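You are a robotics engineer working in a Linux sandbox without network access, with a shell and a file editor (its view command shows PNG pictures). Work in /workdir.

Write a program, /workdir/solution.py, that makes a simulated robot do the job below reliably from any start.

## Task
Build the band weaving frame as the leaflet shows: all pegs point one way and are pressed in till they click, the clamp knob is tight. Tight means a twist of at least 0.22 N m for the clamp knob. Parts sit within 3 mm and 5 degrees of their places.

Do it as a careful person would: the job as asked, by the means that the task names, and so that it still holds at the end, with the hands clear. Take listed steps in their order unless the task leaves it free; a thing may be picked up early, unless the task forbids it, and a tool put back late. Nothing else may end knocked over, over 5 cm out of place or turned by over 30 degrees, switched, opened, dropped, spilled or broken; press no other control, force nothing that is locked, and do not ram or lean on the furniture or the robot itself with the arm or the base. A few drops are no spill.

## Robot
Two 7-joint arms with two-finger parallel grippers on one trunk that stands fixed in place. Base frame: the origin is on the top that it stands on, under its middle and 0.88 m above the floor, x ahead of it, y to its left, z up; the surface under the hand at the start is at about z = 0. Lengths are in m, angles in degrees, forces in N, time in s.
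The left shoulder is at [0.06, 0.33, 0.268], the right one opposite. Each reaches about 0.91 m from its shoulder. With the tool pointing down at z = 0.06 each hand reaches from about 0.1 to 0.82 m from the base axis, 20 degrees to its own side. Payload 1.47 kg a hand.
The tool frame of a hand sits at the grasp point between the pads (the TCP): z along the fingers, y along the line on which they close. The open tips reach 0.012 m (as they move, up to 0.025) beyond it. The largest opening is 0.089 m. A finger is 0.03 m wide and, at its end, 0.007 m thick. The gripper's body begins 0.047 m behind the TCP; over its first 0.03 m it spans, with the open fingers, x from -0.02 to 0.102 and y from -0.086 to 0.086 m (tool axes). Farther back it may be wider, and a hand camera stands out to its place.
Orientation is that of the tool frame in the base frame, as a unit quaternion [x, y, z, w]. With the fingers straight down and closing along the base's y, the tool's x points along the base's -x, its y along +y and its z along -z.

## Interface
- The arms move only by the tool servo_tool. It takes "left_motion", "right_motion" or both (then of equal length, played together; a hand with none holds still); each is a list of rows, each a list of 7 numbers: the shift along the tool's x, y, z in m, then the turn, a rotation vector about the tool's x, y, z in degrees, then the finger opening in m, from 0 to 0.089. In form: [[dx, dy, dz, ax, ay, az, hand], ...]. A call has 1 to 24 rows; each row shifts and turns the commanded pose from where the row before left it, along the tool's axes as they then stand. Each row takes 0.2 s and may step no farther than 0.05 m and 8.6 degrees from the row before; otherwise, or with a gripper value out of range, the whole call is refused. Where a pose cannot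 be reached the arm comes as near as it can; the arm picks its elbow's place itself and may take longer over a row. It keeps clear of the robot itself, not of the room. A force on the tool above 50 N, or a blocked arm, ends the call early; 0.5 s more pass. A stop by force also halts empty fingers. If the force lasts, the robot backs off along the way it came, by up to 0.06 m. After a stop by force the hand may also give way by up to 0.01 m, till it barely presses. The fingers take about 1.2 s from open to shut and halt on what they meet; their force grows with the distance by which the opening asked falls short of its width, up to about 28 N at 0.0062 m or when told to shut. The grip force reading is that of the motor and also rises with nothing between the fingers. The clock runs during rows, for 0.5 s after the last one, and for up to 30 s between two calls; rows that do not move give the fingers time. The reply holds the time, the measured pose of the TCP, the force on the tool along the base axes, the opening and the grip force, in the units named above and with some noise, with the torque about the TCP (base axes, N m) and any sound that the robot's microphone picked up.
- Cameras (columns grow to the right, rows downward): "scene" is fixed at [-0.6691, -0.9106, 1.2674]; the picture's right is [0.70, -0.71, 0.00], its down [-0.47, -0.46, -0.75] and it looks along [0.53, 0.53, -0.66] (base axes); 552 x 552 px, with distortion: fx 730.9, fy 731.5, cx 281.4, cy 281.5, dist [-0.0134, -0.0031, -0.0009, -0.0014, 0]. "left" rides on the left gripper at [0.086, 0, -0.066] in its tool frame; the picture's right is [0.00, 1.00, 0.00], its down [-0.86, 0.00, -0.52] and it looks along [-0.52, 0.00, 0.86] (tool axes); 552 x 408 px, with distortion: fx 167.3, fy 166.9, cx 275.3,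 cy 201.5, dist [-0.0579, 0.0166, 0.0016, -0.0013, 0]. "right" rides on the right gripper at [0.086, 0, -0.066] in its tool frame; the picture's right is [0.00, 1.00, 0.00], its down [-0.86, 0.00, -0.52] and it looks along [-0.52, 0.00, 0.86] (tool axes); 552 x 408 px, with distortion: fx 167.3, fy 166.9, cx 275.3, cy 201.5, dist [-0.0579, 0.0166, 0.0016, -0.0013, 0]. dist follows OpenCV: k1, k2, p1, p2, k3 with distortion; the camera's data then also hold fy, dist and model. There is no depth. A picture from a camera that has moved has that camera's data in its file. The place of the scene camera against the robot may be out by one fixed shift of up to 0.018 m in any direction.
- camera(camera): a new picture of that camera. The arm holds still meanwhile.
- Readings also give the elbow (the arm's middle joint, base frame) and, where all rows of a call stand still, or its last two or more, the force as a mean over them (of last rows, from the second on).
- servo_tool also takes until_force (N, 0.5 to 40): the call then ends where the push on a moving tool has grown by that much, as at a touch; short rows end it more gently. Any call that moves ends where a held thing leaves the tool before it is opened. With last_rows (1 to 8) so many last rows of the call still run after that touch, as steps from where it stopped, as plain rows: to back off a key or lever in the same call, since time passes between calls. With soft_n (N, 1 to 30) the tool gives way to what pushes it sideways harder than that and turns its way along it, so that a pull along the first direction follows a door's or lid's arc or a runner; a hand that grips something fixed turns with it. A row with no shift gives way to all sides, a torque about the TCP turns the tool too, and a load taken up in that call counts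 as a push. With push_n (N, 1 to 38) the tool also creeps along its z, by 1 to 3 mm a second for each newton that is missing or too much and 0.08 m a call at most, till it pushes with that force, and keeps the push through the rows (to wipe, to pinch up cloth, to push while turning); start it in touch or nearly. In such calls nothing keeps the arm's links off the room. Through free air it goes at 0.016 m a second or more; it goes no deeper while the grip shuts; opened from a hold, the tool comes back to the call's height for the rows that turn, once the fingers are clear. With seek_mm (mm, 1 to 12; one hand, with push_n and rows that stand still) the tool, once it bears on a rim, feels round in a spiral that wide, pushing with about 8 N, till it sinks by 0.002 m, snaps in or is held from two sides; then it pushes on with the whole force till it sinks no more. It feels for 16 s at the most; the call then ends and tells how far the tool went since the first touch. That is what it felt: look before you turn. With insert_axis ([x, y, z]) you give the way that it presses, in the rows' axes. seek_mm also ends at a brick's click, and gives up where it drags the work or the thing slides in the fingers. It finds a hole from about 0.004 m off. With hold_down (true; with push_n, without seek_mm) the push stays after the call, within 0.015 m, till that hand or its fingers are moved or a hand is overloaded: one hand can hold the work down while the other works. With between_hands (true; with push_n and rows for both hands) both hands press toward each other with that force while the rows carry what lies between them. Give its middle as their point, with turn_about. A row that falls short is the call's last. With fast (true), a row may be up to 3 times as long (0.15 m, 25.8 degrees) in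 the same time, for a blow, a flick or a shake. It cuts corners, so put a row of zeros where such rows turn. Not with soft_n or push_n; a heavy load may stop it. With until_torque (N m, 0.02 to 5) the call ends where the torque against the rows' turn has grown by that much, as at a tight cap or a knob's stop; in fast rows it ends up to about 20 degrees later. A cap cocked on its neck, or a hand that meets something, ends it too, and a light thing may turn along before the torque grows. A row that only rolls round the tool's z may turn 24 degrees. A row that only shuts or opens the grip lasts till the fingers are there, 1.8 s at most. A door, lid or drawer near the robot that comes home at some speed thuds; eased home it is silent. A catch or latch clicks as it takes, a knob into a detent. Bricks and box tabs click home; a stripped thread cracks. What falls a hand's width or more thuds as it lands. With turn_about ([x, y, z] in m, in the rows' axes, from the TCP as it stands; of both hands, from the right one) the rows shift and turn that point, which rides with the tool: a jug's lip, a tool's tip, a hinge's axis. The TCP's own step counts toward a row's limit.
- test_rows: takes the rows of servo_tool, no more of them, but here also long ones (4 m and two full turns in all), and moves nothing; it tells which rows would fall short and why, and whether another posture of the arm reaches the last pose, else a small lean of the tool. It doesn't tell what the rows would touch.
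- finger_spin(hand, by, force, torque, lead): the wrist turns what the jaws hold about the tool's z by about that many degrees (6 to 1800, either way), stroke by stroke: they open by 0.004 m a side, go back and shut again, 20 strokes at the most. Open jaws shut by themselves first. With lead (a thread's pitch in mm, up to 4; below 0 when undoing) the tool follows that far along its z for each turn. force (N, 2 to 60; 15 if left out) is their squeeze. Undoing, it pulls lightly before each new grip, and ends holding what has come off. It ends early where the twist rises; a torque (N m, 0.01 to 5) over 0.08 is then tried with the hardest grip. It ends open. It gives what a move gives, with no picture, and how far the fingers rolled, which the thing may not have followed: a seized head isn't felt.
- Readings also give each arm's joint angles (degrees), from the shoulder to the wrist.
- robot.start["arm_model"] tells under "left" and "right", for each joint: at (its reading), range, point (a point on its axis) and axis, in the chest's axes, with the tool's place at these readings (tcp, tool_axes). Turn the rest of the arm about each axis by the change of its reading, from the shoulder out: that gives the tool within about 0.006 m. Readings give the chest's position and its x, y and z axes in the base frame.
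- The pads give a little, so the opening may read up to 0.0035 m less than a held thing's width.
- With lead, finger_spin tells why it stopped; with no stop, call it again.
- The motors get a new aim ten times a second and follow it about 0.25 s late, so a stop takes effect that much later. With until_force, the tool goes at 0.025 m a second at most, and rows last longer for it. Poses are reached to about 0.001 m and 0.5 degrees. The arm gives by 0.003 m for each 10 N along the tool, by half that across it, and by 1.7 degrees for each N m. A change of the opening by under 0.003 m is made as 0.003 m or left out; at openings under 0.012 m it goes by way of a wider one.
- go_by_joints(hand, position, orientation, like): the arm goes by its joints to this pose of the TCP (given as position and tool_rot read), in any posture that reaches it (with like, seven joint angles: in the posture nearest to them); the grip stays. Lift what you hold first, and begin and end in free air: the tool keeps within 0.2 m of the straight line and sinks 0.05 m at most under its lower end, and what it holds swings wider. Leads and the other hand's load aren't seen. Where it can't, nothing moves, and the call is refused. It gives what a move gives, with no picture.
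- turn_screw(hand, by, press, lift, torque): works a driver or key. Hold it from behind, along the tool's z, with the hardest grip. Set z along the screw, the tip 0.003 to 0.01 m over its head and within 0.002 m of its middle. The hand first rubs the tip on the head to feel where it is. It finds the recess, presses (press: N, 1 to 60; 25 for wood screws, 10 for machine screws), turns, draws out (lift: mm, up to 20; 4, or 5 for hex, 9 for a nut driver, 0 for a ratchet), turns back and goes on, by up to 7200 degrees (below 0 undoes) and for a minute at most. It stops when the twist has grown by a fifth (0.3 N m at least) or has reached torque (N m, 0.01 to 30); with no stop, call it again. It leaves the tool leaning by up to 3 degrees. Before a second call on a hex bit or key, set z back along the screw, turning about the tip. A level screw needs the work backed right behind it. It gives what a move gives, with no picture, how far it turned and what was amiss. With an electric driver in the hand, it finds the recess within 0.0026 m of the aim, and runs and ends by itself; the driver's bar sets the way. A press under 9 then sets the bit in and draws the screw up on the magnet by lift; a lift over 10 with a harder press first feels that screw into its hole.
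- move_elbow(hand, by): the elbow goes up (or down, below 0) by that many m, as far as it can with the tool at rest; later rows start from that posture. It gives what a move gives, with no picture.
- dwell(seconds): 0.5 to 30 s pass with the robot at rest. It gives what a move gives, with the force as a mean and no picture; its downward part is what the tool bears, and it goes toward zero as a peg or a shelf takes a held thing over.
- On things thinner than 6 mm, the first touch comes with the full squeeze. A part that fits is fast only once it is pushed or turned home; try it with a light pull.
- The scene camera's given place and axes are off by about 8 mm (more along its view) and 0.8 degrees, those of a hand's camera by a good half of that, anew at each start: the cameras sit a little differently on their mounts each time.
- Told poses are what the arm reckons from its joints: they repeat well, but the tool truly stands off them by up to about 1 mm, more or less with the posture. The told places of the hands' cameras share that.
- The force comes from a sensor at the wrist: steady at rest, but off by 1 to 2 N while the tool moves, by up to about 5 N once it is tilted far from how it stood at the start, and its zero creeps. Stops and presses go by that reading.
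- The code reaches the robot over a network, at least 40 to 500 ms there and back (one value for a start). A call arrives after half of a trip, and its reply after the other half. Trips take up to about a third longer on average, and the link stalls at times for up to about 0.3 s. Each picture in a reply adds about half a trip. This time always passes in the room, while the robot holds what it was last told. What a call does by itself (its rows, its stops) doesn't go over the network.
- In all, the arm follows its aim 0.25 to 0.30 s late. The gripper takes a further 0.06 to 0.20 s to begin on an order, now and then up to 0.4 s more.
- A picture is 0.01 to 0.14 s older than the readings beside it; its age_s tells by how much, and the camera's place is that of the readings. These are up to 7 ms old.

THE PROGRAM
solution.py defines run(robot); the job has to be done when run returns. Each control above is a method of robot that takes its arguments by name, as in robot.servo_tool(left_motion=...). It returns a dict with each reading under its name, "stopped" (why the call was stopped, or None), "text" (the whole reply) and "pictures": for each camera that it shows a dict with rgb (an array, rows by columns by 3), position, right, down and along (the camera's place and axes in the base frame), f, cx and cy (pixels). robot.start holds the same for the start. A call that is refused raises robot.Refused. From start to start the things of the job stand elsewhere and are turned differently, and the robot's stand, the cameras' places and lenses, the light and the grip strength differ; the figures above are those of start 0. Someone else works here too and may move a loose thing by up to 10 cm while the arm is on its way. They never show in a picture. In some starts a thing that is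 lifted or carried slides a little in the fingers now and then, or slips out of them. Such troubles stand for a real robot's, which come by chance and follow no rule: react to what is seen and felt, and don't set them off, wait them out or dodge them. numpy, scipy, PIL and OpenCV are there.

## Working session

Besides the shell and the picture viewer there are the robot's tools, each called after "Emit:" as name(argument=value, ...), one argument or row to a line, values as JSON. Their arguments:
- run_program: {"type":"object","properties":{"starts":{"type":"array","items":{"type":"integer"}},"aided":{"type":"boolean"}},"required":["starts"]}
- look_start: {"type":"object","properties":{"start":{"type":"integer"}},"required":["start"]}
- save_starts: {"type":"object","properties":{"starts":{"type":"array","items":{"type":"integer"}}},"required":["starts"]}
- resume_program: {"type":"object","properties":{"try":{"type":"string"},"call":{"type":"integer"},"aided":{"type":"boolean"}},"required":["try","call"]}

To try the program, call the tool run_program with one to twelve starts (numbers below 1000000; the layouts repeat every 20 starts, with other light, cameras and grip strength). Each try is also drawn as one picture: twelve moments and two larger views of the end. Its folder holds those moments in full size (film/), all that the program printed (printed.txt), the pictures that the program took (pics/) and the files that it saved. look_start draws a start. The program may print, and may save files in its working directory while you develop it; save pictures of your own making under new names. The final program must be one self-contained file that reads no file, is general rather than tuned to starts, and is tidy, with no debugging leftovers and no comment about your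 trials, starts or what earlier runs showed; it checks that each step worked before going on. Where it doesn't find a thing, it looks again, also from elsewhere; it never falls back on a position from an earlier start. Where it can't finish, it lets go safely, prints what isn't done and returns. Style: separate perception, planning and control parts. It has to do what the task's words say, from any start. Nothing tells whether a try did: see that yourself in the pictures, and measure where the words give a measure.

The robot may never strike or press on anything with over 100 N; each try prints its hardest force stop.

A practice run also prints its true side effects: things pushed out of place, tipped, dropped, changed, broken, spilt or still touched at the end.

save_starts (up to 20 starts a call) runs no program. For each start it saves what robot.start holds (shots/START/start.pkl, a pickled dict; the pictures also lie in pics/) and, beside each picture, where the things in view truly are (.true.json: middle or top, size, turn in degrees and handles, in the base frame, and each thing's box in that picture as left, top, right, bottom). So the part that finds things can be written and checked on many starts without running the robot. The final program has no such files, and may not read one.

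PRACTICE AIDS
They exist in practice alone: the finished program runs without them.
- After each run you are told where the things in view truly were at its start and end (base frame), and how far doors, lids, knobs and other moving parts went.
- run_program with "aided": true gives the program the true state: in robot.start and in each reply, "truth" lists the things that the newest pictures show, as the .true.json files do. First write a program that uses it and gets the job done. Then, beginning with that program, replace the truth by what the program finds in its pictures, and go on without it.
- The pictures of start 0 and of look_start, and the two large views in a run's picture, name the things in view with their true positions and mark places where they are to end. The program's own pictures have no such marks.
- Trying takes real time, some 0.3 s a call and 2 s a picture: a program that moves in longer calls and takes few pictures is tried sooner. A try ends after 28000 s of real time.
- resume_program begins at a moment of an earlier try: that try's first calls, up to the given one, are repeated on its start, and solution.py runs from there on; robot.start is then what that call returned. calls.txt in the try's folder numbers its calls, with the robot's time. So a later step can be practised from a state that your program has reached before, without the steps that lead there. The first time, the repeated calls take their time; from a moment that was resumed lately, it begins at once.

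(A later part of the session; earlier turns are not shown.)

```bash
cd /workdir; for r in 015 016 017 018; do echo == $r; grep -v "^ j\|^left_\|^right_\|^chest" runs/${r}_start1/printed.txt | cut -c1-330 | tail -22; done; tail -22 runs/018_start1/solution.py
```

```text
== 015
left -> [0.3505 0.1034 0.1849] err [ 0.  -0.5  0.1] 0.0 stop None [22.3, 0.8, 8.0, 122.4, 12.5, 79.1, 25.6] F [0.2, -0.4, 0.8] w 0.0405
    {'name': 'tension block', 'centre': [0.309, 0.104, 0.066], 'size': [0.036, 0.116, 0.038], 'yaw': -91.0, 'tilt': 0, 'foot_top_z': [0.047, 0.085]}
    {'name': 'brass washer', 'centre': [0.342, 0.104, 0.087], 'size': [0.026, 0.026, 0.003], 'yaw': -61.0, 'tilt': 0, 'foot_top_z': [0.085, 0.088]}
left -> [0.2281 0.1815 0.1529] err [-0.1 -0.1 -0.5] 0.28 stop None [30.2, -32.3, 10.9, 156.9, 5.6, 70.1, -4.0] F [0.0, 0.2, 0.5] w 0.0505
left -> [0.2122 0.1948 0.0756] err [-0.1 -0.2  0.2] 0.22 stop None [30.5, -26.0, 12.4, 167.2, 6.8, 53.6, -3.7] F [-0.1, 0.0, 1.1] w 0.0505
left -> [0.2043 0.2015 0.037 ] err [-0.1  0.   0.2] 0.43 stop None [30.3, -19.3, 12.8, 171.1, 7.5, 42.8, -4.3] F [0.1, -0.6, 1.0] w 0.0505
left still {} [0.2042 0.2015 0.0372] F [0.1, -0.2, 1.3] M [0.02, -0.03, 0.0] w 0.0333 []
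left -> [0.2043 0.2015 0.057 ] err [ 0.2 -0.3  0.5] 0.0 stop None [30.7, -24.5, 12.2, 170.2, 7.7, 48.9, -4.6] F [-0.2, -0.2, 0.5] w 0.0333
left -> [0.2843 0.1915 0.057 ] err [ 0.5  0.5 -0.6] 0.2 stop None [23.6, -8.7, 9.2, 157.1, 0.0, 46.3, -7.3] F [-0.6, 0.0, 0.5] w 0.0333
left -> [0.2843 0.1915 0.035 ] err [ 0.9 -0.4  9.6] 0.48 stop stopped in row 7 (left hand): the force on the tool changed by as much as was asked; the commanded pose now lies on the row's line, as far along as the tool got [23.5, -6.6, 9.5, 157.6, -0.6, 43.4, -6.6] F [-0.5, 0.7, 2.2] w 0.0333
left still {} [0.2844 0.1909 0.0447] F [0.0, 0.7, 3.0] M [-0.24, -0.19, 0.03] w 0.0505 []
left -> [0.2844 0.1909 0.0947] err [-0.2  0.2  0. ] 0.4 stop None [23.9, -15.4, 9.3, 155.1, 0.9, 55.0, -7.9] F [-0.5, 0.2, 0.7] w 0.05
left -> [0.2811 0.1941 0.08  ] err [ 0.4 -0.5 -0.1] 0.28 stop None [20.5, -27.1, 13.4, 169.4, 10.3, 37.4, 24.1] F [-0.5, -0.3, 0.7] w 0.0505
    {'name': 'clamp knob', 'centre': [0.281, 0.194, 0.018], 'size': [0.034, 0.034, 0.02], 'yaw': -86.0, 'tilt': 0, 'foot_top_z': [0.008, 0.028]}
left -> [0.2811 0.1941 0.038 ] err [-0.4  0.7  0. ] 0.34 stop None [19.4, -16.3, 15.2, 171.2, 9.5, 24.8, 25.2] F [-0.1, 0.3, 0.4] w 0.0505
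left still {} [0.2807 0.1948 0.038 ] F [-0.2, 0.2, 0.8] M [-0.01, -0.03, 0.0] w 0.034 []
left -> [0.2811 0.1941 0.17  ] err [-0.1 -0.2  0.4] 0.43 stop None [20.0, -41.3, 11.2, 161.0, 8.7, 60.0, 24.3] F [-0.4, 0.1, 0.6] w 0.034
left -> [0.342  0.1033 0.15  ] err [ 0.1 -0.2 -0.2] 0.43 stop None [19.0, -15.2, 19.7, 145.7, 6.4, 48.9, 33.7] F [-0.5, 0.1, 0.6] w 0.034
    {'name': 'clamp knob', 'centre': [0.342, 0.103, 0.13], 'size': [0.034, 0.034, 0.02], 'yaw': -86.0, 'tilt': 0, 'foot_top_z': [0.12, 0.14]}
left -> [0.342  0.1033 0.11  ] err [ 0.1  0.4 24.2] 0.43 stop stopped in row 10 (left hand): the force on the tool changed by as much as was asked; the commanded pose now lies on the row's line, as far along as the tool got [18.8, -13.4, 20.1, 147.0, 5.9, 45.9, 34.0] F [-0.3, 0.1, 0.5] w 0.034
left still {} [0.3422 0.1037 0.1344] F [-0.8, 0.6, 0.1] M [0.03, -0.04, 0.01] w 0.034 []
    {'name': 'clamp knob', 'centre': [0.342, 0.104, 0.115], 'size': [0.034, 0.034, 0.02], 'yaw': -86.0, 'tilt': 0, 'foot_top_z': [0.105, 0.125]}
== 016
90 7 [0.3417 0.1035 0.1315] [ 29.2 -12.6   9.5 147.3   3.3  45.1 -53.9] [0.2, 0.0, 0.4] [0.01, 0.03, 0.0] 0.0508 None ['fingers rolled: 90.0', 'strokes: 2']
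    {'name': 'weaving frame base', 'centre': [0.298, -0.02, 0.053], 'size': [0.32, 0.13, 0.106], 'yaw': -91.0, 'tilt': 0, 'foot_top_z': [0.0, 0.106]}
    {'name': 'clamp knob', 'centre': [0.341, 0.104, 0.105], 'size': [0.034, 0.034, 0.02], 'yaw': -175.0, 'tilt': 0, 'foot_top_z': [0.095, 0.115]}
360 30 [0.3409 0.1044 0.1298] [ 28.6 -12.8  10.  147.9   3.8  44.4 -54.3] [0.0, 0.1, 0.8] [-0.02, 0.01, 0.0] 0.0508 None ['fingers rolled: 360.0', 'strokes: 4']
    {'name': 'weaving frame base', 'centre': [0.298, -0.02, 0.053], 'size': [0.32, 0.13, 0.106], 'yaw': -91.0, 'tilt': 0, 'foot_top_z': [0.0, 0.106]}
    {'name': 'clamp knob', 'centre': [0.342, 0.104, 0.104], 'size': [0.034, 0.034, 0.02], 'yaw': -175.0, 'tilt': 0, 'foot_top_z': [0.094, 0.114]}
720 52 [0.3409 0.1038 0.1277] [ 28.1 -12.7  10.4 148.3   4.6  43.7 -55.9] [0.1, 0.1, 0.7] [-0.01, 0.01, 0.0] 0.0508 None ['fingers rolled: 720.0', 'strokes: 6']
    {'name': 'weaving frame base', 'centre': [0.298, -0.02, 0.053], 'size': [0.32, 0.13, 0.106], 'yaw': -91.0, 'tilt': 0, 'foot_top_z': [0.0, 0.106]}
    {'name': 'clamp knob', 'centre': [0.342, 0.104, 0.102], 'size': [0.034, 0.034, 0.02], 'yaw': -173.0, 'tilt': 0, 'foot_top_z': [0.092, 0.112]}
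1800 66 [0.3407 0.1049 0.1231] [  38.4  -11.6    0.2  148.3    0.8   43.4 -152.6] [-0.1, 0.3, 0.4] [-0.05, -0.02, 0.0] 0.05 None ['fingers rolled: 1000.0', 'strokes: 7']
    {'name': 'weaving frame base', 'centre': [0.298, -0.02, 0.053], 'size': [0.32, 0.13, 0.106], 'yaw': -91.0, 'tilt': 0, 'foot_top_z': [0.0, 0.106]}
    {'name': 'clamp knob', 'centre': [0.341, 0.104, 0.098], 'size': [0.034, 0.034, 0.02], 'yaw': -86.0, 'tilt': 0, 'foot_top_z': [0.088, 0.108]}
1800 26 [0.3408 0.1047 0.1225] [ 30.  -11.6   8.3 148.2   3.9  43.4 -77.5] [0.0, 0.3, 0.1] [-0.05, 0.0, 0.0] 0.0493 the twist at the wrist rose to the torque asked for ['fingers rolled: 133.0', 'strokes: 3', 'stopped: the twist at the wrist rose to the torque asked for']
    {'name': 'weaving frame base', 'centre': [0.298, -0.02, 0.053], 'size': [0.32, 0.13, 0.106], 'yaw': -91.0, 'tilt': 0, 'foot_top_z': [0.0, 0.106]}
    {'name': 'clamp knob', 'centre': [0.341, 0.104, 0.098], 'size': [0.034, 0.034, 0.02], 'yaw': 112.0, 'tilt': 0, 'foot_top_z': [0.088, 0.108]}
1800 13 [0.3408 0.1044 0.1225] [ 30.3 -11.5   8.1 148.2   3.9  43.4 -79.9] [-0.1, 0.1, 0.7] [-0.01, -0.01, 0.0] 0.0493 the twist at the wrist rose to the torque asked for ['fingers rolled: 1.0', 'strokes: 2', 'stopped: the twist at the wrist rose to the torque asked for']
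    {'name': 'weaving frame base', 'centre': [0.298, -0.02, 0.053], 'size': [0.32, 0.13, 0.106], 'yaw': -91.0, 'tilt': 0, 'foot_top_z': [0.0, 0.106]}
    {'name': 'clamp knob', 'centre': [0.341, 0.104, 0.098], 'size': [0.034, 0.034, 0.02], 'yaw': 110.0, 'tilt': 0, 'foot_top_z': [0.088, 0.108]}
time_s: 372.0
fingers rolled: 1.0
strokes: 2
stopped: the twist at the wrist rose to the torque asked for
== 017
right [0.3, -0.2, 0.1] {'stopped': None, 'text': 'every row is in reach', 'every row is in reach': ''}
right [0.2, 0.274, 0.1] {'stopped': None, 'text': 'right hand would fall short: row 1 (row 1: the arm would meet the other arm; short by 0.042 m and 20.0 degrees; no clear posture reaches the last pose from here; it does with the tool turned by [0.0, 15.0, 0.0] degrees about the base axes)', 'right hand would fall short': 'row 1
right [0.1, 0.0, 0.1] {'stopped': None, 'text': 'every row is in reach', 'every row is in reach': ''}
right [0.18, -0.33, 0.05] {'stopped': None, 'text': 'right hand would fall short: row 1 (row 1: joint 2, 4 at its end (1 is at the shoulder); short by 0.061 m and 21.0 degrees; no clear posture reaches the last pose from here; it does with the tool turned by [-11.0, 11.0, 0.0] degrees about the base axes)', 'right hand would fal
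right [0.33, 0.3, 0.3] {'stopped': None, 'text': 'right hand would fall short: row 1 (row 1: the arm is stretched; short by 0.03 m and 20.0 degrees; no clear posture reaches the last pose from here; it does with the tool turned by [30.0, 0.0, 0.0] degrees about the base axes)', 'right hand would fall short': 'row 1 (row 1: the a
{"left": {"at": [-49.75, -19.59, 20.55, 119.33, 6.95, 79.38, 148.42], "range": [[-175.0, 175.0], [-116.0, 118.0], [-175.0, 175.0], [-3.0, 181.0], [-175.0, 175.0], [-95.0, 178.0], [-175.0, 175.0]], "point": [[0.06, 0.33, 0.0], [0.06, 0.33, 0.0], [-0.0035, 0.255, 0.2761], [0.0405, 0.2785, 0.2926], [0.3442, 0.4544, 0.3038], [0.3442
dict_keys(['stopped', 'text', 'time_s', 'left_position', 'left_tool_rot', 'left_ft_force', 'left_wrist_torque', 'left_width', 'left_grip_force', 'left_joint angles', 'left_elbow', 'right_position', 'right_tool_rot', 'right_ft_force', 'right_wrist_torque', 'right_width', 'right_grip_force', 'right_joint angles', 'right_elbow', 'c
== 018
right -> [ 0.36 -0.16  0.21] err [ 1.  -0.2  0.7] 0.23 stop None [30.2, -23.2, -0.6, 142.6, -0.4, 60.5, 29.8] F [-0.2, 0.0, 0.1] w 0.0887
right -> [ 0.36 -0.16  0.21] err [-0.1  0.  -0.2] 0.51 stop None [30.3, -22.9, -0.8, 142.4, 0.0, 61.0, 29.3] F [0.0, -0.1, 0.0] w 0.036
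right -> [ 0.36 -0.16  0.21] err [-0.2  0.  -0.2] 0.41 stop None [30.2, -23.4, -0.6, 142.9, -0.4, 60.4, 29.7] F [0.1, -0.2, 0.2] w 0.016
right -> [ 0.36 -0.16  0.21] err [-0.2  0.3  0.2] 0.23 stop None [13.6, -24.2, 14.7, 142.8, 6.8, 60.8, 114.0] F [0.0, -0.1, 0.1] w 0.016
right -> [ 0.36 -0.16  0.21] err [-0.1  0.4  0.1] 0.4 stop None [13.5, -23.8, 14.8, 142.3, 6.6, 61.3, 114.2] F [-0.1, 0.0, 0.2] w 0.04
right -> [ 0.36 -0.16  0.21] err [ 0.5 -0.3  0.1] 0.28 stop None [13.5, -24.0, 14.4, 142.6, 7.0, 61.0, 113.6] F [0.1, -0.1, 0.1] w 0.0887
right -> [ 0.36 -0.16  0.21] err [-0.5 -0.6 -0.2] 0.41 stop None [6.9, -25.2, 20.5, 142.9, 10.2, 61.1, 155.6] F [-0.2, -0.1, 0.0] w 0.0395
right -> [ 0.36 -0.16  0.21] err [-0.4 -0.1  0.5] 0.36 stop None [37.2, -23.6, -6.9, 142.8, -3.5, 60.6, -12.5] F [0.0, 0.1, 0.0] w 0.0395
right -> [ 0.36 -0.16  0.21] err [-0.1 -0.5 -0.5] 0.51 stop None [44.2, -23.6, -13.7, 142.4, -5.9, 61.2, -55.6] F [0.0, -0.1, 0.1] w 0.0395
    a.K=Kin(st,'right');b.K=Kin(st,'left')
    return a,b
def jmove(a,q,p=None,R=None,step=40):
    q=np.array(q,float)
    if p is not None: q=np.degrees(a.K.ik(np.array(p),R,np.radians(q))[0][0])
    q0=a.q.copy();n=int(np.ceil(abs(q-q0).max()/step))
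    for i in range(1,n+1):
        x=q0+(q-q0)*i/n;pp,RR,_,_=a.K.fk(np.radians(x))
        if i==n and p is not None: pp=[np.array(p)];RR=[R]
        t0=a.last['time_s']
        a.last=a.r.go_by_joints(hand=a.h,position=pp[0].tolist(),orientation=Rot.from_matrix(RR[0]).as_quat().tolist(),like=x.tolist());a.sync()
        print(' j',pp[0].round(3),x.round().tolist(),'dev',abs(a.q-x).max().round(1),a.last['stopped'],round(a.last['time_s']-t0,1))
def run(robot):
    a,b=arms(robot)
    log=[]
    def shot():
        r=b.pic();log.append((dict(a.last,pictures=None),r['pictures']['left']))
    jmove(a,[30,-20,0,120,0,80,30],[0.36,-0.16,0.21],orient(0))
    jmove(b,[28,-26,1,143,70,53,78],[0.36,0.01,0.39],orient(90,59))
    for h,w in ((0,0.089),(0,0.036),(0,0.016),(-90,0.016),(-90,0.04),(-90,0.089),(-135,0.04),(45,0.04),(90,0.04)):
        a.move(np.array([0.36,-0.16,0.21]),orient(h),w=w,hold=6);shot()
    pickle.dump(log,open('grip.pkl','wb'))
```

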